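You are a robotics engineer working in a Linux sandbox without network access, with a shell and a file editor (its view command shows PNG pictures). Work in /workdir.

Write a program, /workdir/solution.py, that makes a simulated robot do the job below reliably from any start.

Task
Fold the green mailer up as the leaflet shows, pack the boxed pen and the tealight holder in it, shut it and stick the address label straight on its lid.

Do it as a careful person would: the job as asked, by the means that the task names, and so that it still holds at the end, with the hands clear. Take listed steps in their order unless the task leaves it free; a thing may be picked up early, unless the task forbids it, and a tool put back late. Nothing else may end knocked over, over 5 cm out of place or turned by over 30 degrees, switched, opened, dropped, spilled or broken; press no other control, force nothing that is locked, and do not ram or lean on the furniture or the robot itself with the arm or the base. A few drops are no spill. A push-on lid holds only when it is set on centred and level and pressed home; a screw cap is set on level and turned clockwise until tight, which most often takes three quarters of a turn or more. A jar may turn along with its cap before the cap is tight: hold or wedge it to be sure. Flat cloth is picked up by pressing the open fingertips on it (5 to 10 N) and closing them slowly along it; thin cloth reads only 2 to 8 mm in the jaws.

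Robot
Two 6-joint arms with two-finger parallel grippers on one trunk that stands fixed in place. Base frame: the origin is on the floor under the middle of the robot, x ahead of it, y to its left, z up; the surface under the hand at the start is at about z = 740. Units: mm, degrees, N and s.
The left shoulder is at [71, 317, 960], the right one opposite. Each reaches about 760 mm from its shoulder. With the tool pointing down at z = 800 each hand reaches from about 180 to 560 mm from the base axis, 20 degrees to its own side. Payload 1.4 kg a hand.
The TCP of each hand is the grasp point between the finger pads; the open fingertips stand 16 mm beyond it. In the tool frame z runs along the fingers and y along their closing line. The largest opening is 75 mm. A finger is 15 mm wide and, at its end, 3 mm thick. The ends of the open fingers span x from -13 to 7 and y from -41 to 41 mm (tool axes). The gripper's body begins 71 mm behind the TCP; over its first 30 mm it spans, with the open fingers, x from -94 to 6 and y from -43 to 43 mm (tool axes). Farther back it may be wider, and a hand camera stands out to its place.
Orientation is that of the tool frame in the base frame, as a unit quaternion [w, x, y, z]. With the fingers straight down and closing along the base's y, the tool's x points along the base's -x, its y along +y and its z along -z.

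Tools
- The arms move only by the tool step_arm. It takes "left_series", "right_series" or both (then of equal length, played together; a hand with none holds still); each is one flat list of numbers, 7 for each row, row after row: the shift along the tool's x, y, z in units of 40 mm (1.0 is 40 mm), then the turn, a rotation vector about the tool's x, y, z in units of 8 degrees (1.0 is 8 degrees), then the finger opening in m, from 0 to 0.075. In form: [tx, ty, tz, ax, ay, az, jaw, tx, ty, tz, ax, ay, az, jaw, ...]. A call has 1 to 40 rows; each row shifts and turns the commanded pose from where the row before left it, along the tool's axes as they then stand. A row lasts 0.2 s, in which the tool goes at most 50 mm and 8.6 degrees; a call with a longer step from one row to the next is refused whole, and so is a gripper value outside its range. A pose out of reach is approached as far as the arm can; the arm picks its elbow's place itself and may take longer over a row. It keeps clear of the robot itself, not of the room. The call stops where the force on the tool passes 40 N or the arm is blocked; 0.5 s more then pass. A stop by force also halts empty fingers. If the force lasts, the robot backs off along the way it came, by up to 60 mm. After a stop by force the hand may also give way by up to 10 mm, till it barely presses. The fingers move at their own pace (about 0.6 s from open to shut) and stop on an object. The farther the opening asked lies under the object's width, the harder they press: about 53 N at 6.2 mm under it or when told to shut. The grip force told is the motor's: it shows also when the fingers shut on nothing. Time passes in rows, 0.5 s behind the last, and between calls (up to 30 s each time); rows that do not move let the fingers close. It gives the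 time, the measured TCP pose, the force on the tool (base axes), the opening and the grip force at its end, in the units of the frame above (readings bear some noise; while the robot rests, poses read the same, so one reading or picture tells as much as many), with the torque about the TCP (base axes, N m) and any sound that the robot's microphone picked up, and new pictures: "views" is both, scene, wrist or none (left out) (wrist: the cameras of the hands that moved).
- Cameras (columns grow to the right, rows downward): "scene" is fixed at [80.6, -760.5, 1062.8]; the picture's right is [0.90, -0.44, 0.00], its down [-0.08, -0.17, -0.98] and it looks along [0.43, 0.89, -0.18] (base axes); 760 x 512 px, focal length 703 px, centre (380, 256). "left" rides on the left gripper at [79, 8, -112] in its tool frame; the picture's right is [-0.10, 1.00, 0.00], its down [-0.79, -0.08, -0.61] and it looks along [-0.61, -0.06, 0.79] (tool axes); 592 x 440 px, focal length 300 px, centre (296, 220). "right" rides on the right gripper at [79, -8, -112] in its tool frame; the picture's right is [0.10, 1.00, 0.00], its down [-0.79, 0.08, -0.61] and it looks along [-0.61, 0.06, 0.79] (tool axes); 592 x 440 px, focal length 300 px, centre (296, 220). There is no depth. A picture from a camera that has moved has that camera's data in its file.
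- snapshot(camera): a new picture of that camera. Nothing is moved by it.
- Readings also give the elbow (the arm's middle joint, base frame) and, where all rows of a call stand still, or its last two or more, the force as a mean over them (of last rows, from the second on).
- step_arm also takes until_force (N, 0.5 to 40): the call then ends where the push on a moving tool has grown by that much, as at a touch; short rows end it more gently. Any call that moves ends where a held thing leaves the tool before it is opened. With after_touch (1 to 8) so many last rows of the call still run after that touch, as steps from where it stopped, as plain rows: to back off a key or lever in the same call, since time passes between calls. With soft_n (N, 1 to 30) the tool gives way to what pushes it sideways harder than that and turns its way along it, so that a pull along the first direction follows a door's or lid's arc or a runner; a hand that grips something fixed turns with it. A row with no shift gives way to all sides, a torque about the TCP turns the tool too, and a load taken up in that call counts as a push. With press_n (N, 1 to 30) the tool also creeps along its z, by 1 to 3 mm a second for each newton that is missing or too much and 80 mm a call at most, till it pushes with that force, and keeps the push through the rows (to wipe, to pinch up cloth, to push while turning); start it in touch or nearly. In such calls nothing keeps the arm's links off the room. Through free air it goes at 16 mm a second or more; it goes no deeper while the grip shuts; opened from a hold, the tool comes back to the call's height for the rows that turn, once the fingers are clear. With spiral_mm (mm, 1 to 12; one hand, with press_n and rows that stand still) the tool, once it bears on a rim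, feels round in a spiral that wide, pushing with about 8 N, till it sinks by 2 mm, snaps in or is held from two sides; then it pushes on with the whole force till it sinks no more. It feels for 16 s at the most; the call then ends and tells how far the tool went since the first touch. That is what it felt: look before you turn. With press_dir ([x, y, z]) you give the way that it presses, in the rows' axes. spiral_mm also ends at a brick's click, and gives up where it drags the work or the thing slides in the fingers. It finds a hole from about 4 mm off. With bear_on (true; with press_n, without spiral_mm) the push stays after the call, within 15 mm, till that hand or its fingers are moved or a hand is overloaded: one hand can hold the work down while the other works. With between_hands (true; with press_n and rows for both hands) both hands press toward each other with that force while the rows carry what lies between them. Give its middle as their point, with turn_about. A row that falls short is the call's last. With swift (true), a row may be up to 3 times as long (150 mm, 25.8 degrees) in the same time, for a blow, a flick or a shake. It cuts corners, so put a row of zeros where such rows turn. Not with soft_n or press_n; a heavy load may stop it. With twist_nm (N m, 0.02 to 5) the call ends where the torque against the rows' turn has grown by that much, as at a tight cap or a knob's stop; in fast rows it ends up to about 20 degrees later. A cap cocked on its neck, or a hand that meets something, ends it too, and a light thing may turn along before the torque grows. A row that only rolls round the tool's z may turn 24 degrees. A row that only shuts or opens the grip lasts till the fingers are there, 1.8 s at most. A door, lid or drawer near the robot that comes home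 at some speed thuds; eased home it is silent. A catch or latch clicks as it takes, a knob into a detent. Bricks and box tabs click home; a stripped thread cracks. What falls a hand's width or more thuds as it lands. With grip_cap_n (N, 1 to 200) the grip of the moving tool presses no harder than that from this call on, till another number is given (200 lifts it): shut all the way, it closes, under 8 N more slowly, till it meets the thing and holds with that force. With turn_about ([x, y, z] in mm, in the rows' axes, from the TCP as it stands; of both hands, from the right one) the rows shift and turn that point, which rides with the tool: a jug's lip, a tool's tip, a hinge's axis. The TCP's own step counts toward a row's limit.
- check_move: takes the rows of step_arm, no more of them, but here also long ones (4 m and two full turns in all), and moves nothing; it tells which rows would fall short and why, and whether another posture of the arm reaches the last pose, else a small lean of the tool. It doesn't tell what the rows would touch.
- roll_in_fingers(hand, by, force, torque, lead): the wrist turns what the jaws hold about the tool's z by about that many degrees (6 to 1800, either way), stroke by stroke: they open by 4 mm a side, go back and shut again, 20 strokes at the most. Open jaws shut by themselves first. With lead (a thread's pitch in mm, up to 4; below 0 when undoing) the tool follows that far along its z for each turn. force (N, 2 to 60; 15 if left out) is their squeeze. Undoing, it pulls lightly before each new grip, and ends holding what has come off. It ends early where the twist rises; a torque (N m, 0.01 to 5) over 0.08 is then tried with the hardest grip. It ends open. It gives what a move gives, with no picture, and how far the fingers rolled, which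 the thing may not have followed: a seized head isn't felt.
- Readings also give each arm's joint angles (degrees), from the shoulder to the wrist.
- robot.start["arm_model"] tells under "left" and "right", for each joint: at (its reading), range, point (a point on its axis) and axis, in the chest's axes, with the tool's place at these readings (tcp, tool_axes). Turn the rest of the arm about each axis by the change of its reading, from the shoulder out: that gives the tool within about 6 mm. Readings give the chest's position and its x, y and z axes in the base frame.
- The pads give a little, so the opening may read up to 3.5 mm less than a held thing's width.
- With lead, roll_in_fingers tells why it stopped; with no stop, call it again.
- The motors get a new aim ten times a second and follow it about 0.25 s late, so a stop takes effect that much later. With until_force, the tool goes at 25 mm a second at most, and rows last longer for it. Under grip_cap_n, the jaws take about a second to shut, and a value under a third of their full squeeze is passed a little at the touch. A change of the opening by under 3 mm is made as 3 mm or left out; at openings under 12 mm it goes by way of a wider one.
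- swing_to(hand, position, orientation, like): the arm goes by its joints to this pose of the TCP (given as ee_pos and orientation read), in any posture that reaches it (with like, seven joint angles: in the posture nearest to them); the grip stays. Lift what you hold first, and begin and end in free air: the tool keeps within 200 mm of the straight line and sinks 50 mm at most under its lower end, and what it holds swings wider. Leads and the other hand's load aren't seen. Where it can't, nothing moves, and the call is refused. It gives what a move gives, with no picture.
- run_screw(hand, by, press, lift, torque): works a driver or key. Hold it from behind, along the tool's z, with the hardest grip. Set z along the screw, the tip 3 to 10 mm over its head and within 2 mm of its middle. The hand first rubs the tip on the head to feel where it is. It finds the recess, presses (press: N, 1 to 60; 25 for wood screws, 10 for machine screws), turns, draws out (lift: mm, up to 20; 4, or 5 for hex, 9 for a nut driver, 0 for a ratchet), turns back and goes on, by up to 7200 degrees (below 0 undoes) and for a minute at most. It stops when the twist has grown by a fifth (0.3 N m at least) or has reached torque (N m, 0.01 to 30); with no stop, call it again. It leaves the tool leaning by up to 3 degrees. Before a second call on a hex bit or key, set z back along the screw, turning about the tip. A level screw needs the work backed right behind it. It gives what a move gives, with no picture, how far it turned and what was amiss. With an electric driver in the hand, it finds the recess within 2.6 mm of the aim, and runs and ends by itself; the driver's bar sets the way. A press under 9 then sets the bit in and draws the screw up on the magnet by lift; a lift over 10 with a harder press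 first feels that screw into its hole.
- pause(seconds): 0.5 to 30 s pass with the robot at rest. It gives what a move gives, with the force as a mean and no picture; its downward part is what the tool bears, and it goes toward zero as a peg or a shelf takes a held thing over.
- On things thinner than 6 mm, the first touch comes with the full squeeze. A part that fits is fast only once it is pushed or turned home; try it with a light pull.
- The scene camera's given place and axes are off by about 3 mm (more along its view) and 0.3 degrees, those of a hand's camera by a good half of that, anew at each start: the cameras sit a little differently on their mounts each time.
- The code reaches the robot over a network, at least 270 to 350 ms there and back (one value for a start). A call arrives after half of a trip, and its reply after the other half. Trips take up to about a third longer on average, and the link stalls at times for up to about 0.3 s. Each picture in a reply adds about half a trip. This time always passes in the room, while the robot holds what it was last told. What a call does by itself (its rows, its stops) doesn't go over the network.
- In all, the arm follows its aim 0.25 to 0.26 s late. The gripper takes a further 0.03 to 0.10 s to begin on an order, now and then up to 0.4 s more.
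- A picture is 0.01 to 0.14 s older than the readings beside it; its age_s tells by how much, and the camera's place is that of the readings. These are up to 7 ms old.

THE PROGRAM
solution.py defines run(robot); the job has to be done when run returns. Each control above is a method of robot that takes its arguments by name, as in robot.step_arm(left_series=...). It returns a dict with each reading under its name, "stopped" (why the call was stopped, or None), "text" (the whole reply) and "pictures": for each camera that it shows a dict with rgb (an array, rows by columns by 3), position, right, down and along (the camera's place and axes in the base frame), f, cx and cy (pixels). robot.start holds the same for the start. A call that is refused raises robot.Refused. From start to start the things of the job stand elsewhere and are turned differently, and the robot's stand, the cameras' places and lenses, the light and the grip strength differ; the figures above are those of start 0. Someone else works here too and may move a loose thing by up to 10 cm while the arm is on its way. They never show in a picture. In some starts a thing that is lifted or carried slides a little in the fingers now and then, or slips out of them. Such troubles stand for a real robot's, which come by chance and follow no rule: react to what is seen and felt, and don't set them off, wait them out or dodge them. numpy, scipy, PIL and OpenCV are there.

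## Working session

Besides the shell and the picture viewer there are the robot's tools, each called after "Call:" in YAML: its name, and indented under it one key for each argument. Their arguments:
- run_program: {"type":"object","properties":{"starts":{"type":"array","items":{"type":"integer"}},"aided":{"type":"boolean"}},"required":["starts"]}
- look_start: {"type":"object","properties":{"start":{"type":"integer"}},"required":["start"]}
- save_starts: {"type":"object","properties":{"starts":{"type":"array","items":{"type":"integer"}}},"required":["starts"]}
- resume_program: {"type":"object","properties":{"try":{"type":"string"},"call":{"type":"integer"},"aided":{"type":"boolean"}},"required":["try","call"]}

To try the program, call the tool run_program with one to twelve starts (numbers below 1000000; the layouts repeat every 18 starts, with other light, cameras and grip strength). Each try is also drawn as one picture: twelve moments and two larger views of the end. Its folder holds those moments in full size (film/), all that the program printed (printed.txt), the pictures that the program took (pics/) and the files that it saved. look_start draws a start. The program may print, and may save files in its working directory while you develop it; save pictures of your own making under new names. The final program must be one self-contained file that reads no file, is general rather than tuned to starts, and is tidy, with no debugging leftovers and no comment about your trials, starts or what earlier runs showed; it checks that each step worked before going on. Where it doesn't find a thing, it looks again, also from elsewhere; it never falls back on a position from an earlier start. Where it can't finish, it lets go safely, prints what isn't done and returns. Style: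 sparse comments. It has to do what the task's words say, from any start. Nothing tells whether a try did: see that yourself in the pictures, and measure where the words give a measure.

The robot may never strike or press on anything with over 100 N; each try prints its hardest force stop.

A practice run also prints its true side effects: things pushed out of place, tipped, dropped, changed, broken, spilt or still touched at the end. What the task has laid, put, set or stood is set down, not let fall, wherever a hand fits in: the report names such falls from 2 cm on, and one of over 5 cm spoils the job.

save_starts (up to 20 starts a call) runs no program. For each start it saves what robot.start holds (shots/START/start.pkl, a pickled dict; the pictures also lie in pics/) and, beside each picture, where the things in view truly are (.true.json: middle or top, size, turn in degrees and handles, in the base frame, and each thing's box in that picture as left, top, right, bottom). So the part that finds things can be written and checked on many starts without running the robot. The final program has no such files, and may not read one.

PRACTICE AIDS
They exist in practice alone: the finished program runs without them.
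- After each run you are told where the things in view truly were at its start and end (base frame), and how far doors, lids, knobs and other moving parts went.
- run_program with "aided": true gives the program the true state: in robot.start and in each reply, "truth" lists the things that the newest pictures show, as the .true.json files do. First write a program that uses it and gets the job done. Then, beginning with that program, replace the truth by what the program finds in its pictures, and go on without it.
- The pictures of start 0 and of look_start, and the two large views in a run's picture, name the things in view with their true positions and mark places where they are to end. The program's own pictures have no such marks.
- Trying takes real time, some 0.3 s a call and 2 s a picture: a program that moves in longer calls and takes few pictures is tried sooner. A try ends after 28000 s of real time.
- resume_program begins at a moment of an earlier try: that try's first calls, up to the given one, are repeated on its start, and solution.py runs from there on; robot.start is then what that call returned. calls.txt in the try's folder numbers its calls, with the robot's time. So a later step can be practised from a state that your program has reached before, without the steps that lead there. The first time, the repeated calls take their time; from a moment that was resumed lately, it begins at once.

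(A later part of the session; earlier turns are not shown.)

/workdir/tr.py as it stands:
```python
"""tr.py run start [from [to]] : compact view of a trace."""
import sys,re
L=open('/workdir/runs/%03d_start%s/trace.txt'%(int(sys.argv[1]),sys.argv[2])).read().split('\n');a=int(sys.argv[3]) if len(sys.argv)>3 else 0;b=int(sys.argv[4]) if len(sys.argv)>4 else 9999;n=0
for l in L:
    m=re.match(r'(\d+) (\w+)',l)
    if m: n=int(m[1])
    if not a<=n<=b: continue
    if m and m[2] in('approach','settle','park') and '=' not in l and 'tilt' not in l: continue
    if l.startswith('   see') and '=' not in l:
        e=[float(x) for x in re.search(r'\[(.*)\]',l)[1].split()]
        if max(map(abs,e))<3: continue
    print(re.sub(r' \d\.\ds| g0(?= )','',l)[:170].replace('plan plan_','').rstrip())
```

View /tmp/m.png

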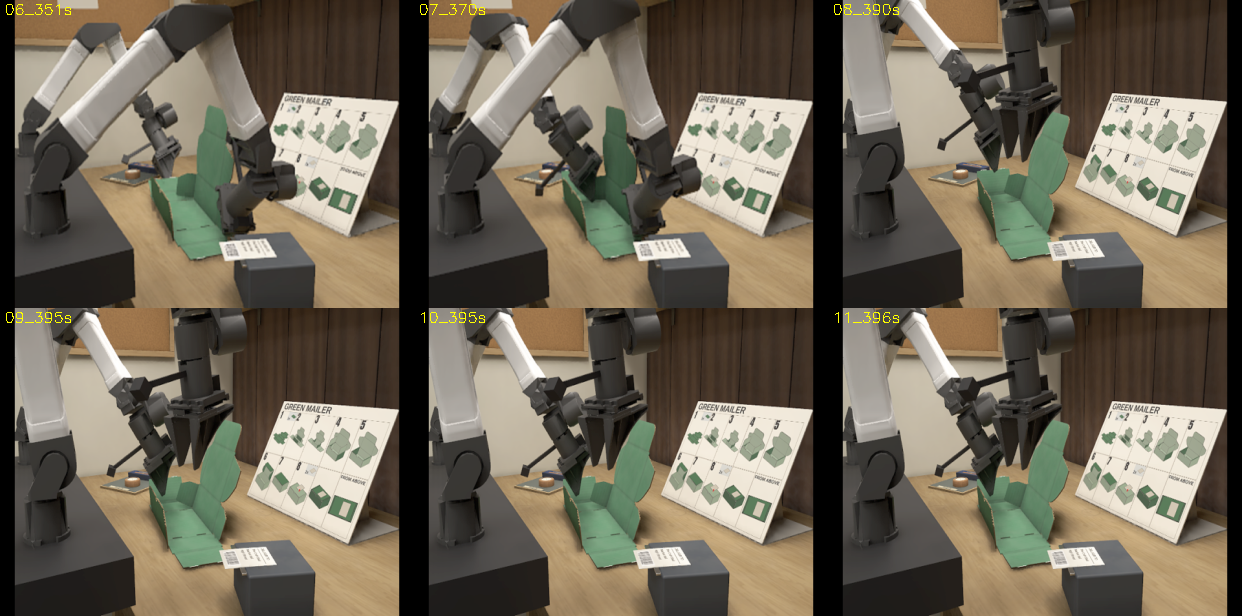

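Call:
run_program:
  starts: [3,0,13,8]
  aided: true

```text
start 3: the program ran to its end; ended at 548 s after 181 calls; force stops 0; side effects: none; picture: runs/082_start3/film.png
truly, at the start (base frame, mm): green mailer middle [384.0, -3.0, 741.0], turned -75.0 degrees; boxed pen middle [456.0, 402.0, 758.0], turned -58.0 degrees; green mailer inside top [387.0, -2.0, 743.0], turned -75.0 degrees; tealight holder middle [388.0, 339.0, 759.0], turned -60.0 degrees; address label middle [360.0, -433.0, 815.0], turned -111.0 degrees; green mailer right front ear middle [326.0, -144.0, 741.0], turned to -0.0 degrees (shut 90.0, open 0.0); green mailer front wall middle [294.0, -27.0, 741.0], turned to 0.0 degrees (shut 90.0, open 0.0); green mailer right outer wall middle [418.0, -131.0, 741.0], turned to -0.0 degrees (shut 90.0, open 0.0); green mailer left inner wall middle [330.0, 198.0, 741.0], turned to 0.0 degrees (shut 90.0, open 0.0); green mailer left wall top middle [339.0, 162.0, 741.0], turned to 0.0 degrees (shut 90.0, open 0.0); green mailer right wall top middle [428.0, -168.0, 741.0], turned to 0.0 degrees (shut 90.0, open 0.0); green mailer left outer wall middle [349.0, 126.0, 741.0], turned to -0.0 degrees (shut 90.0, open 0.0); green mailer right inner wall middle [437.0, -204.0, 741.0], turned to 0.0 degrees (shut 90.0, open 0.0); green mailer left back ear middle [441.0, 138.0, 741.0], turned to 0.0 degrees (shut 90.0, open 0.0); green mailer left front ear middle [263.0, 91.0, 741.0], turned to -0.0 degrees (shut 90.0, open 0.0); green mailer right back ear middle [504.0, -96.0, 741.0], turned to 0.0 degrees (shut 90.0, open 0.0)
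truly, at the end (base frame, mm): green mailer middle [373.0, 86.0, 741.0], turned -82.0 degrees; boxed pen middle [408.0, 90.0, 752.0], turned -85.0 degrees; tealight holder middle [432.0, 390.0, 759.0], turned -59.0 degrees; address label middle [360.0, -433.0, 815.0], turned -111.0 degrees; green mailer left lid wing middle [423.0, 206.0, 868.0], turned to -10.6 degrees (shut 90.0, open 0.0); order board middle [413.0, 376.0, 744.0], turned -60.0 degrees; green mailer left wall top middle [360.0, 180.0, 811.0], turned to 78.2 degrees (shut 90.0, open 0.0); green mailer left back ear middle [393.0, 184.0, 775.0], turned to 89.5 degrees (shut 90.0, open 0.0); green mailer left outer wall middle [360.0, 183.0, 776.0], turned to 89.7 degrees (shut 90.0, open 0.0); green mailer left inner wall middle [361.0, 176.0, 778.0], turned to 101.1 degrees (shut 90.0, open 0.0); label feeder middle [397.0, -448.0, 777.0], turned -111.0 degrees; green mailer lid middle [433.0, 94.0, 868.0], turned to -0.1 degrees (shut 90.0, open 0.0); green mailer tuck flap middle [435.0, 94.0, 956.0], turned to -0.0 degrees (shut 90.0, open 0.0); green mailer back wall middle [432.0, 93.0, 776.0], turned to 89.3 degrees (shut 90.0, open 0.0); green mailer front wall middle [314.0, 78.0, 776.0], turned to 89.3 degrees (shut 90.0, open 0.0); green mailer right wall top middle [386.0, -9.0, 811.0], turned to 88.1 degrees (shut 90.0, open 0.0)
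truly, parts that move: green mailer right front ear turns from 90 (shut) to 0 (open) degrees: -0 at the start, -33.2 to 158 on the way, 89.5 at the end; green mailer front wall turns from 90 (shut) to 0 (open) degrees: 0 at the start, 0 to 150.9 on the way, 89.3 at the end; green mailer right outer wall turns from 90 (shut) to 0 (open) degrees: -0 at the start, -0 to 90.3 on the way, 89.6 at the end; green mailer left inner wall turns from 90 (shut) to 0 (open) degrees: 0 at the start, -0.1 to 110.2 on the way, 101.1 at the end; green mailer left wall top turns from 90 (shut) to 0 (open) degrees: 0 at the start, -0.2 to 79.9 on the way, 78.2 at the end; green mailer right wall top turns from 90 (shut) to 0 (open) degrees: 0 at the start, 0 to 99.5 on the way, 88.1 at the end; green mailer left outer wall turns from 90 (shut) to 0 (open) degrees: -0 at the start, -2.2 to 90.4 on the way, 89.7 at the end; green mailer right inner wall turns from 90 (shut) to 0 (open) degrees: 0 at the start, -0.1 to 98.9 on the way, 91.3 at the end
ERROR in pack the tealight holder @181 Failed('the left hand has not got the tealight holder') <lambda>:2044 pack:1784 check_hold:1125
calls 27 56 86 120 150 173

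start 0: the program ran to its end; ended at 816 s after 275 calls; force stops 0; side effects: none; picture: runs/082_start0/film.png
truly, at the start (base frame, mm): green mailer middle [391.0, 113.0, 741.0], turned -75.0 degrees; boxed pen middle [478.0, 519.0, 758.0], turned 28.0 degrees; green mailer inside top [395.0, 114.0, 743.0], turned -75.0 degrees; tealight holder middle [536.0, 447.0, 759.0], turned 26.0 degrees; address label middle [386.0, -282.0, 815.0], turned -76.0 degrees; green mailer right front ear middle [334.0, -28.0, 741.0], turned to -0.0 degrees (shut 90.0, open 0.0); green mailer front wall middle [301.0, 88.0, 741.0], turned to -0.0 degrees (shut 90.0, open 0.0); green mailer right outer wall middle [426.0, -16.0, 741.0], turned to -0.0 degrees (shut 90.0, open 0.0); green mailer right wall top middle [436.0, -52.0, 741.0], turned to 0.0 degrees (shut 90.0, open 0.0); green mailer right inner wall middle [446.0, -88.0, 741.0], turned to 0.0 degrees (shut 90.0, open 0.0); green mailer left front ear middle [270.0, 206.0, 741.0], turned to -0.0 degrees (shut 90.0, open 0.0); green mailer right back ear middle [512.0, 20.0, 741.0], turned to 0.0 degrees (shut 90.0, open 0.0); green mailer back wall middle [482.0, 137.0, 741.0], turned to -0.0 degrees (shut 90.0, open 0.0); green mailer left outer wall middle [356.0, 241.0, 741.0], turned to -0.0 degrees (shut 90.0, open 0.0); green mailer left wall top middle [346.0, 278.0, 741.0], turned to 0.0 degrees (shut 90.0, open 0.0); label feeder middle [425.0, -272.0, 777.0], turned -76.0 degrees
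truly, at the end (base frame, mm): green mailer middle [430.0, 86.0, 741.0], turned -41.0 degrees; address label middle [442.0, 72.0, 810.0], turned -41.0 degrees; label feeder middle [425.0, -272.0, 777.0], turned -76.0 degrees; green mailer left wall top middle [357.0, 148.0, 811.0], turned to 87.0 degrees (shut 90.0, open 0.0); green mailer left outer wall middle [355.0, 150.0, 776.0], turned to 89.6 degrees (shut 90.0, open 0.0); green mailer left inner wall middle [360.0, 145.0, 777.0], turned to 92.4 degrees (shut 90.0, open 0.0); order board middle [500.0, 474.0, 744.0], turned 26.0 degrees; green mailer lid middle [430.0, 86.0, 808.0], turned to 91.3 degrees (shut 90.0, open 0.0); green mailer back wall middle [467.0, 130.0, 776.0], turned to 91.0 degrees (shut 90.0, open 0.0); green mailer tuck flap middle [393.0, 43.0, 775.0], turned to 88.3 degrees (shut 90.0, open 0.0); green mailer front wall middle [391.0, 41.0, 776.0], turned to 89.4 degrees (shut 90.0, open 0.0); green mailer right wall top middle [502.0, 24.0, 811.0], turned to 77.4 degrees (shut 90.0, open 0.0); green mailer right lid wing middle [496.0, 31.0, 782.0], turned to 92.1 degrees (shut 90.0, open 0.0); green mailer right inner wall middle [499.0, 27.0, 778.0], turned to 101.8 degrees (shut 90.0, open 0.0); green mailer right outer wall middle [504.0, 22.0, 776.0], turned to 89.7 degrees (shut 90.0, open 0.0); green mailer right front ear middle [480.0, -1.0, 775.0], turned to 89.5 degrees (shut 90.0, open 0.0)
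truly, parts that move: green mailer right front ear turns from 90 (shut) to 0 (open) degrees: -0 at the start, -45.4 to 152.5 on the way, 89.5 at the end; green mailer front wall turns from 90 (shut) to 0 (open) degrees: -0 at the start, -0 to 154.4 on the way, 89.4 at the end; green mailer right outer wall turns from 90 (shut) to 0 (open) degrees: -0 at the start, -2.1 to 90.4 on the way, 89.7 at the end; green mailer right wall top turns from 90 (shut) to 0 (open) degrees: 0 at the start, -1 to 88.5 on the way, 77.4 at the end; green mailer right inner wall turns from 90 (shut) to 0 (open) degrees: 0 at the start, -0.9 to 111.2 on the way, 101.8 at the end; green mailer left front ear turns from 90 (shut) to 0 (open) degrees: -0 at the start, -45.7 to 159 on the way, 89.5 at the end; green mailer right back ear turns from 90 (shut) to 0 (open) degrees: 0 at the start, -1.1 to 145.2 on the way, 90 at the end; green mailer back wall turns from 90 (shut) to 0 (open) degrees: -0 at the start, -0 to 141.7 on the way, 91 at the end
calls 26 53 92 125 156 180 193 227 244 274 275

start 13: the program ran to its end; ended at 405 s after 129 calls; force stops 0; side effects: ml goods was pushed out of place; ml box back is still touched; ml box right back ear is still touched; ml box left side is still touched; ml box left inner is still touched; picture: runs/082_start13/film.png
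truly, at the start (base frame, mm): green mailer middle [320.0, -145.0, 741.0], turned -64.0 degrees; boxed pen middle [499.0, 196.0, 758.0], turned -114.0 degrees; green mailer inside top [324.0, -144.0, 743.0], turned -64.0 degrees; tealight holder middle [409.0, 217.0, 759.0], turned -116.0 degrees; address label middle [266.0, -524.0, 815.0], turned -70.0 degrees; green mailer right front ear middle [290.0, -295.0, 741.0], turned to -0.0 degrees (shut 90.0, open 0.0); green mailer right outer wall middle [378.0, -265.0, 741.0], turned to -0.0 degrees (shut 90.0, open 0.0); green mailer left back ear middle [350.0, 4.0, 741.0], turned to 0.0 degrees (shut 90.0, open 0.0); green mailer front wall middle [236.0, -186.0, 741.0], turned to 0.0 degrees (shut 90.0, open 0.0); green mailer right wall top middle [395.0, -299.0, 741.0], turned to 0.0 degrees (shut 90.0, open 0.0); green mailer left inner wall middle [229.0, 42.0, 741.0], turned to 0.0 degrees (shut 90.0, open 0.0); green mailer left wall top middle [245.0, 8.0, 741.0], turned to 0.0 degrees (shut 90.0, open 0.0); green mailer left lid wing middle [438.0, 37.0, 741.0], turned to 0.0 degrees (shut 90.0, open 0.0); green mailer left outer wall middle [262.0, -26.0, 741.0], turned to -0.0 degrees (shut 90.0, open 0.0); green mailer right inner wall middle [411.0, -333.0, 741.0], turned to 0.0 degrees (shut 90.0, open 0.0); green mailer right back ear middle [456.0, -214.0, 741.0], turned to 0.0 degrees (shut 90.0, open 0.0)
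truly, at the end (base frame, mm): green mailer middle [364.0, -136.0, 742.0], turned -114.0 degrees; boxed pen middle [489.0, 234.0, 758.0], turned -137.0 degrees; green mailer inside top [367.0, -138.0, 743.0], turned -114.0 degrees; tealight holder middle [414.0, 288.0, 759.0], turned -138.0 degrees; address label middle [266.0, -524.0, 815.0], turned -70.0 degrees; green mailer left inner wall middle [399.0, -56.0, 781.0], turned to 118.1 degrees (shut 90.0, open 0.0); green mailer left outer wall middle [403.0, -46.0, 776.0], turned to 90.0 degrees (shut 90.0, open 0.0); green mailer left back ear middle [432.0, -62.0, 775.0], turned to 89.6 degrees (shut 90.0, open 0.0); green mailer left wall top middle [402.0, -49.0, 813.0], turned to 52.8 degrees (shut 90.0, open 0.0); green mailer right back ear middle [370.0, -272.0, 775.0], turned to -1.0 degrees (shut 90.0, open 0.0); green mailer left front ear middle [365.0, -33.0, 780.0], turned to 89.6 degrees (shut 90.0, open 0.0); green mailer right lid wing middle [373.0, -264.0, 868.0], turned to 0.1 degrees (shut 90.0, open 0.0); green mailer right outer wall middle [310.0, -258.0, 742.0], turned to 0.7 degrees (shut 90.0, open 0.0); green mailer left lid wing middle [463.0, -57.0, 868.0], turned to 1.1 degrees (shut 90.0, open 0.0); green mailer back wall middle [418.0, -160.0, 776.0], turned to 89.7 degrees (shut 90.0, open 0.0); green mailer right wall top middle [295.0, -293.0, 743.0], turned to 1.2 degrees (shut 90.0, open 0.0)
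truly, parts that move: green mailer right front ear turns from 90 (shut) to 0 (open) degrees: -0 at the start, -26.6 to 41.1 on the way, -3.5 at the end; green mailer right outer wall turns from 90 (shut) to 0 (open) degrees: -0 at the start, -0.2 to 2.2 on the way, 0.7 at the end; green mailer left back ear turns from 90 (shut) to 0 (open) degrees: 0 at the start, -35.8 to 143.1 on the way, 89.6 at the end; green mailer front wall turns from 90 (shut) to 0 (open) degrees: 0 at the start, 0 to 148.4 on the way, 86.3 at the end; green mailer right wall top turns from 90 (shut) to 0 (open) degrees: 0 at the start, -0.3 to 2.8 on the way, 1.2 at the end; green mailer left inner wall turns from 90 (shut) to 0 (open) degrees: 0 at the start, 0 to 120.5 on the way, 118.1 at the end; green mailer left wall top turns from 90 (shut) to 0 (open) degrees: 0 at the start, -0.1 to 56.6 on the way, 52.8 at the end; green mailer left lid wing turns from 90 (shut) to 0 (open) degrees: 0 at the start, 0 to 3.6 on the way, 1.1 at the end
ERROR in fold the first side wall @129 Failed('stopped in row 3 (left hand): the arm was blocked; the commanded pose is now the measured one') first_side:1653 latch:1618 move:1112 play:968
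calls 26 57 90

start 8: the program ran to its end; ended at 379 s after 125 calls; force stops 1, the hardest at 40 N; side effects: ml box back is still touched; ml box left back ear is still touched; ml box right side is still touched; ml box right inner is still touched; ml box right roll is still touched; picture: runs/082_start8/film.png
truly, at the start (base frame, mm): green mailer middle [336.0, 7.0, 741.0], turned -57.0 degrees; boxed pen middle [238.0, 454.0, 758.0], turned 40.0 degrees; green mailer inside top [340.0, 9.0, 743.0], turned -57.0 degrees; tealight holder middle [310.0, 395.0, 759.0], turned 38.0 degrees; address label middle [224.0, -367.0, 815.0], turned -96.0 degrees; green mailer front wall middle [259.0, -45.0, 741.0], turned to 0.0 degrees (shut 90.0, open 0.0); green mailer left front ear middle [193.0, 57.0, 741.0], turned to -0.0 degrees (shut 90.0, open 0.0); order board middle [269.0, 414.0, 744.0], turned 38.0 degrees; green mailer left outer wall middle [263.0, 118.0, 741.0], turned to -0.0 degrees (shut 90.0, open 0.0); green mailer left lid wing middle [430.0, 203.0, 741.0], turned to 0.0 degrees (shut 90.0, open 0.0); green mailer right front ear middle [326.0, -145.0, 741.0], turned to -0.0 degrees (shut 90.0, open 0.0); green mailer back wall middle [415.0, 58.0, 741.0], turned to -0.0 degrees (shut 90.0, open 0.0); green mailer left back ear middle [347.0, 159.0, 741.0], turned to 0.0 degrees (shut 90.0, open 0.0); green mailer right outer wall middle [410.0, -104.0, 741.0], turned to -0.0 degrees (shut 90.0, open 0.0); green mailer left wall top middle [243.0, 149.0, 741.0], turned to 0.0 degrees (shut 90.0, open 0.0); green mailer left inner wall middle [222.0, 181.0, 741.0], turned to 0.0 degrees (shut 90.0, open 0.0)
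truly, at the end (base frame, mm): green mailer middle [429.0, 67.0, 743.0], turned -74.0 degrees; green mailer inside top [433.0, 68.0, 744.0], turned -74.0 degrees; tealight holder middle [310.0, 395.0, 759.0], turned 38.0 degrees; address label middle [224.0, -367.0, 815.0], turned -96.0 degrees; green mailer right inner wall middle [453.0, -17.0, 783.0], turned to 122.1 degrees (shut 90.0, open 0.0); green mailer right outer wall middle [457.0, -28.0, 778.0], turned to 90.1 degrees (shut 90.0, open 0.0); green mailer left back ear middle [452.0, 200.0, 776.0], turned to -1.7 degrees (shut 90.0, open 0.0); green mailer right wall top middle [455.0, -25.0, 814.0], turned to 47.3 degrees (shut 90.0, open 0.0); green mailer right front ear middle [418.0, -36.0, 780.0], turned to 89.6 degrees (shut 90.0, open 0.0); green mailer left lid wing middle [460.0, 192.0, 869.0], turned to -15.9 degrees (shut 90.0, open 0.0); green mailer left outer wall middle [392.0, 194.0, 742.0], turned to 0.6 degrees (shut 90.0, open 0.0); green mailer left wall top middle [382.0, 231.0, 743.0], turned to 1.2 degrees (shut 90.0, open 0.0); green mailer back wall middle [485.0, 83.0, 778.0], turned to 90.3 degrees (shut 90.0, open 0.0); green mailer right lid wing middle [516.0, -25.0, 870.0], turned to 0.1 degrees (shut 90.0, open 0.0); green mailer front wall middle [366.0, 48.0, 775.0], turned to 78.7 degrees (shut 90.0, open 0.0); green mailer lid middle [484.0, 83.0, 870.0], turned to -0.3 degrees (shut 90.0, open 0.0)
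truly, parts that move: green mailer front wall turns from 90 (shut) to 0 (open) degrees: 0 at the start, -0.1 to 150.7 on the way, 78.7 at the end; green mailer left front ear turns from 90 (shut) to 0 (open) degrees: -0 at the start, -33.5 to 40.3 on the way, -11.5 at the end; green mailer left outer wall turns from 90 (shut) to 0 (open) degrees: -0 at the start, -0 to 2.2 on the way, 0.6 at the end; green mailer left lid wing turns from 90 (shut) to 0 (open) degrees: 0 at the start, -39 to 0 on the way, -15.9 at the end; green mailer right front ear turns from 90 (shut) to 0 (open) degrees: -0 at the start, -32.8 to 131.8 on the way, 89.6 at the end; green mailer back wall turns from 90 (shut) to 0 (open) degrees: -0 at the start, -0 to 143.6 on the way, 90.3 at the end; green mailer left back ear turns from 90 (shut) to 0 (open) degrees: 0 at the start, -36.6 to 41 on the way, -1.7 at the end; green mailer right outer wall turns from 90 (shut) to 0 (open) degrees: -0 at the start, -1.9 to 91.4 on the way, 90.1 at the end
ERROR in fold the first side wall @125 Failed('stopped in row 3 (right hand): the force on the tool passed its limit at 40 N (the readings are from after the stop); the commanded pose is now the measured one') first_side:1653 latch:1618 move:1112 play:968
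calls 24 46 87
```

```bash
cd /workdir; echo 13; python3 tr.py 82 13 26 | grep -v "^.. take_ear\|^.. press"; echo 8; python3 tr.py 82 8 100
```

```text
13
27 drag:1307 L e 1,1,1 F -2,-1,0 dM 0,0,0
28 drag:1307 R e -1,-1,-1 F 1,-1,2 dM 0,0,0
29 drag:1311 L e -2,0,0 F -6,-4,7 R e 0,-1,0 F -1,1,8 dM 0,0,0
30 drag:1311 L e 3,-2,1 F -1,3,5 R e 0,1,0 F -3,1,5 dM -7,-21,1
31 drag:1311 L e -1,-1,-1 F 0,-1,-5 R e 1,0,1 F 1,1,-2 dM -7,-21,1
52 turn_wall:1444 L e -4,-14,-3 F 0,1,5 g2 dM 4,-25,-3 Lbe=26 back=55
53 turn_wall:1444 L e -3,-14,-3 F -6,-4,8 g2 dM -14,-18,-8 tilt 1 Lbe=0 back=88
54 turn_wall:1444 L e 5,-10,-5 F -3,-1,16 g2 dM -10,-24,-8 Lbe=-35 back=143
55 raise_back:1469 L e -1,0,-1 F 3,3,-3 g2 dM 14,-6,6 tilt 2 Lbe=-21 Lw=3 Lo=1 back=72 Lfe=1
   see raise_back:1470 err [1.4 4.4 0.9]
   wall:1404 left 87.0 486,-167,-78
   wall:1408 left 33.4 386,113,-78
   wall:1404 right 10.1 427,-7,-40
   wall:1408 right 24.3 360,-67,-95
56 carry:1458 L e -1,-7,0 F 1,-1,-1 g2 dM 53,194,22 tilt 2 Lbe=-24 Lw=1 back=70
57 let_go:1000 L e 1,1,1 F 1,-1,-2 g30 dM 1,1,-1 Lbe=-8 back=67
== raise the back wall done: call 57 t 205
   wall:1404 left 7.0 440,-167,-95
   wall:1408 left 31.6 393,134,-72
   wall:1404 right 2.3 453,-80,-52
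   wall:1408 right 24.0 360,-66,-95
58 drag:1307 L e 2,0,0 F -2,0,1 dM 1,0,0
59 drag:1307 R e 0,2,0 F -2,-2,1 dM 1,0,0 Rbe=-2
60 drag:1311 L e 0,0,0 F -5,0,10 R e 0,-1,1 F -2,-3,7 dM 0,-1,0 Lo=0
61 drag:1311 L e 6,1,1 F -2,1,2 R e 4,3,1 F 1,3,4 dM 24,-60,-10 back=62
62 drag:1311 L e 1,0,1 F 0,1,-2 R e 0,0,0 F -2,-2,-2 dM 24,-60,-10
77 turn_wall:1444 R e 2,8,0 F 4,2,0 g2 dM -35,7,-22 Rfe=18 front=56
78 turn_wall:1444 R e 2,9,2 F 4,2,1 g2 dM -23,5,-10 tilt 1 Rfe=-7 front=88
79 turn_wall:1444 R e 0,12,1 F 3,3,5 g2 dM -5,0,-11 tilt 2 Rfe=-11 Ro=1 front=127
   see raise_front:1485 err [1.  0.6 0.3] Rfe=-7/-11
82 approach:1277 L e 0,3,4 F -4,-5,1 dM -1,-2,0 tilt 2
83 raise_front:1488 L e -7,-9,-13 F -1,-5,6 dM 1,-2,-2 Rfe=-8 front=129 Lt=3 Lo=1 Lfe=-2
84 let_go:1000 R e 0,1,2 F 0,0,-1 g35 dM 1,-2,-2 Rfe=-3 Ro=0
89 raise_front:1491 L e -1,-1,-2 F 3,5,-2 dM 23,-10,-6 tilt 1 Rfe=-3 front=86 Lt=1 Lfe=-10
   see raise_front:1493 err [ 1.  -1.4 -0.1] Li=4/0
== raise the front wall done: call 90 t 294
   plan first_side:1633 left 17.8 346,-140,-110
   plan first_side:1633 right 2791.1 320,133,-68
91 park:1066 L e -1,-2,-1 F 0,3,0 dM -1,1,0 tilt 1
92 approach:1277 R e -2,1,-1 F 1,3,-1 g45 dM -1,1,0 tilt 1
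93 first_side:1639 R e 5,5,5 F 4,3,5 g45 dM -1,1,0 tilt 1
94 first_side:1640 R e 0,0,1 F 1,2,1 g2 dM -1,1,0 tilt 1 Rbe=0
95 first_side:1642 R e 0,1,2 F 0,-2,-2 g2 dM 0,2,-1 tilt 1 back=78
96 carry:1458 R e 0,0,1 F 0,0,4 g2 dM -59,-60,-6
97 first_side:1645 R e 1,1,-1 F 2,2,7 g2 dM 0,2,0 tilt 1 back=83
98 approach:1277 L e -1,2,-1 F 0,-5,0 dM -1,1,0 tilt 1 Lo=0
99 push_ears:1589 L e 1,0,1 F -1,-2,0 dM -2,2,0 tilt 1
100 push_ears:1590 L e 5,8,9 F 0,4,-1 dM -1,3,-1 tilt 1 Lbe=143
101 push_ears:1591 L e 0,1,0 F -1,8,-2 dM -1,3,-1 tilt 1 Lbe=73
102 approach:1277 L e 1,0,-2 F -1,2,-2 dM -1,1,0 tilt 1
103 push_ears:1589 L e 0,-2,0 F -1,0,1 dM 0,3,0 tilt 1
104 push_ears:1590 L e 9,-24,-8 F -1,-5,1 dM 15,-6,-1 front=99 Lo=-1 back=86 Lfe=14
105 push_ears:1591 L e -1,-1,-1 F 1,1,-2 dM 16,-5,-1 Lfe=3
   see push_ears:1592 err [ 0.7 -1.4 -0.3] front=86/99
   see approach:1278 err [ 0.3 -1.9  0. ] front=87/99
107 push_ears:1589 L e -1,0,0 F -2,1,-1 dM 0,2,0
108 push_ears:1590 L e 6,-29,-10 F -3,0,-1 dM 12,-8,-1 back=89 Lfe=19
109 push_ears:1591 L e 1,0,-1 F -1,6,-4 dM 5,-1,0 back=87 Lfe=9
   see push_ears:1592 err [ 0.5 -1.5 -0.3] front=87/99
110 approach:1277 L e 0,0,-1 F -1,4,-1 dM -6,4,0 tilt 1
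   see approach:1278 err [ 0.4 -1.   0.2] front=87/99
111 push_ears:1589 L e -1,0,-1 F 0,0,2 dM 0,1,0 tilt 1
112 push_ears:1590 L e 14,-12,1 F 0,4,-1 dM -8,4,3 tilt 1 front=80 Lfe=133
113 push_ears:1591 L e 0,-1,0 F 1,5,-3 dM -7,5,2 tilt 1 Lfe=64
114 first_side:1649 L e -1,-1,-1 F 0,0,1 dM 0,0,0 tilt 1
115 first_side:1650 L e 0,1,-1 F 0,1,-2 dM 2,1,-1 tilt 1 front=86 back=86
116 approach:1277 L e -1,1,0 F 1,-1,0 g8 dM 1,1,-1 tilt 1
117 roll_side:1600 R e -1,0,1 F -2,-1,2 g2 dM 1,4,-1 tilt 6 Ro=2 Rt=2 back=79
118 roll_side:1601 L e -11,2,-4 F -4,0,0 g8 dM 2,2,-1 tilt 6 Lt=0
119 roll_side:1602 R e 1,0,-1 F 1,1,9 g2 dM 1,2,-1 tilt 1 Rt=1 Li=4 Lt=4 Lo=7
   see roll_side:1604 err [ 0.2 -1.5  0.1] Lt=-0/4 Lo=11/7 back=86/80
120 roll_side:1606 L e -2,1,0 F -1,1,0 g20 dM 1,1,0 tilt 1 Li=11 Lt=11 Lo=26 back=80 Lfe=66
121 roll_side:1606 L e 2,2,2 F -2,8,-3 g42 dM 1,1,0 tilt 1 Lbe=82 Li=7 Lt=8 Lo=62 Lfe=79
122 roll_side:1606 L e 2,1,0 F -4,-4,4 g72 dM 1,1,0 tilt 1 Lbe=99 Li=13 Lt=30 Lo=91 Lfe=95
123 roll_side:1608 R e 1,1,0 F 4,3,4 g2 dM 1,1,0 tilt 1 Lbe=90 Lt=33 back=89 Lfe=92
124 roll_side:1606 L e 10,-3,-3 F -3,-1,4 g66 dM 1,1,0 tilt 1 Li=47 Lt=56 Lfe=98
  ! 125 stopped in row 4 (left hand): the held thing left the tool;
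126 roll_side:1606 L e 0,1,6 F 0,1,7 g38 dM 3,0,-1 Ro=0 Li=100 Lt=38 Lo=89 Lfe=89
127 latch:1615 L e 8,8,21 F -4,-4,5 g21 dM 6,1,-2 Li=120 Lt=40 Rbe=-1
128 latch:1618 L e 8,3,9 F -3,-8,29 g16 dM 6,0,-2 Lt=49
  ! 129 stopped in row 3 (left hand): the arm was blocked; the commanded pose is now the measured one FL [1.1, 1.2, 3.6] FR [0.5, -0.8, -0.1] stops so far: 1
129 latch:1618 L e 0,0,0 F -2,1,4 g15 dM 8,-1,-2 Li=118 Lt=52
ERROR in fold the first side wall @129 Failed('stopped in row 3 (left hand): the arm was blocked; the commanded pose is now the measured one') first_side:1653 latch:1618

8
100 push_ears:1589 R e 0,0,0 F 0,0,2 dM 0,0,0
101 push_ears:1590 R e -11,-22,-7 F 1,6,-2 dM 10,4,1 front=99 Rfe=19 back=85 Ro=-1
102 push_ears:1591 R e -1,2,0 F -1,0,-1 dM 11,2,2 Rfe=6 Lbe=-2
   see push_ears:1592 err [2.8 5.9 0.3] front=88/99 Rfe=-2/6 Lt=-4/0
   CHEAT place
   see approach:1278 err [ 1.2  5.2 -0.2] front=89/99
104 push_ears:1589 R e -1,0,0 F 1,0,1 dM -2,-5,0
105 push_ears:1590 R e -5,-25,-11 F 4,-5,1 dM 14,4,2 Rfe=18 back=88
106 push_ears:1591 R e -1,0,1 F -1,1,-2 dM 8,-3,1 Rfe=7 Ro=0
   see push_ears:1592 err [ 1.4  5.4 -0.5] front=89/100
   see approach:1278 err [ 1.4  6.  -0. ] front=89/100
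   CHEAT place
108 push_ears:1589 R e -1,0,0 F 1,4,0 dM 0,0,0
109 push_ears:1590 R e -13,-13,-3 F 1,5,-1 dM -12,-2,-3 tilt 1 front=81 Rfe=131 back=86 Lbe=1
110 push_ears:1591 R e 1,0,0 F -1,0,-2 dM -11,-2,-3 tilt 1 Rfe=67 Rbe=74
   see push_ears:1592 err [1.5 4.7 0. ] front=99/81 Rfe=75/67
111 first_side:1649 R e 0,0,-1 F 1,1,1 dM -1,-6,0 tilt 1
112 first_side:1650 R e 0,2,1 F 0,1,-2 dM 1,-7,2 tilt 1 front=88 Lbe=-1 Ro=-1
113 approach:1277 R e -1,0,1 F 0,-2,1 g8 dM 1,-7,2 tilt 1
   see approach:1278 err [ 2.   5.5 -0.3]
114 roll_side:1600 L e -1,-1,-2 F 2,-6,2 g2 dM -1,-10,0 tilt 5 Lo=2 back=79 Lt=1
115 roll_side:1601 R e 11,5,-4 F 3,-4,1 g8 dM 1,-6,1 tilt 5
116 roll_side:1602 L e -4,0,-5 F -3,-2,10 g2 dM 0,-7,1 tilt 1 back=80 Ro=5 Ri=3 Rt=4
   see roll_side:1604 err [ 2.8  6.9 -0.2] Rt=-1/4
   CHEAT place
117 roll_side:1606 R e 1,2,1 F 1,1,-1 g20 dM 0,0,0 tilt 1 Ro=24 Ri=10 Rt=11
118 roll_side:1606 R e -2,3,2 F 2,7,-1 g42 dM 0,0,0 tilt 1 Rfe=78 Ro=59 Ri=8 Rt=8 Rbe=82
119 roll_side:1606 R e -1,2,0 F 3,2,4 g72 dM 0,0,0 tilt 1 Rfe=94 Lbe=0 Ro=91 Ri=13 Rt=24 Rbe=97
120 roll_side:1608 L e -8,3,-4 F -7,3,9 g2 dM 0,0,0 tilt 1 Rfe=91 back=89 Lbe=2 Rt=27 Rbe=90
121 roll_side:1606 R e -13,-6,-3 F 1,-1,4 g66 dM -1,0,-1 front=75 Rfe=98 Ri=43 Rt=59
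122 roll_side:1606 R e -4,1,6 F 5,-5,5 g39 dM 3,-2,1 Lo=0 Rfe=93 Lbe=0 Ri=92 Rt=45
123 latch:1615 R e -10,10,22 F 4,-5,6 g19 dM 7,-3,3 Rfe=89 Lbe=-1 Ri=120
124 latch:1618 R e -7,7,13 F 3,-8,27 g15 dM 7,-3,3 front=77 Rt=52
  ! 125 stopped in row 3 (right hand): the force on the tool passed its limit at 40 N (the readings are from after the stop); the commande FL [-0.6, 1.1, -0.2] FR [-0.6,
125 latch:1618 R e 0,0,0 F 1,-1,2 g17 dM 10,-1,3 tilt 1 Ri=121 Rt=47
ERROR in fold the first side wall @125 Failed('stopped in row 3 (right hand): the force on the tool passed its limit at 40 N (the readings are from after the stop); the c
```

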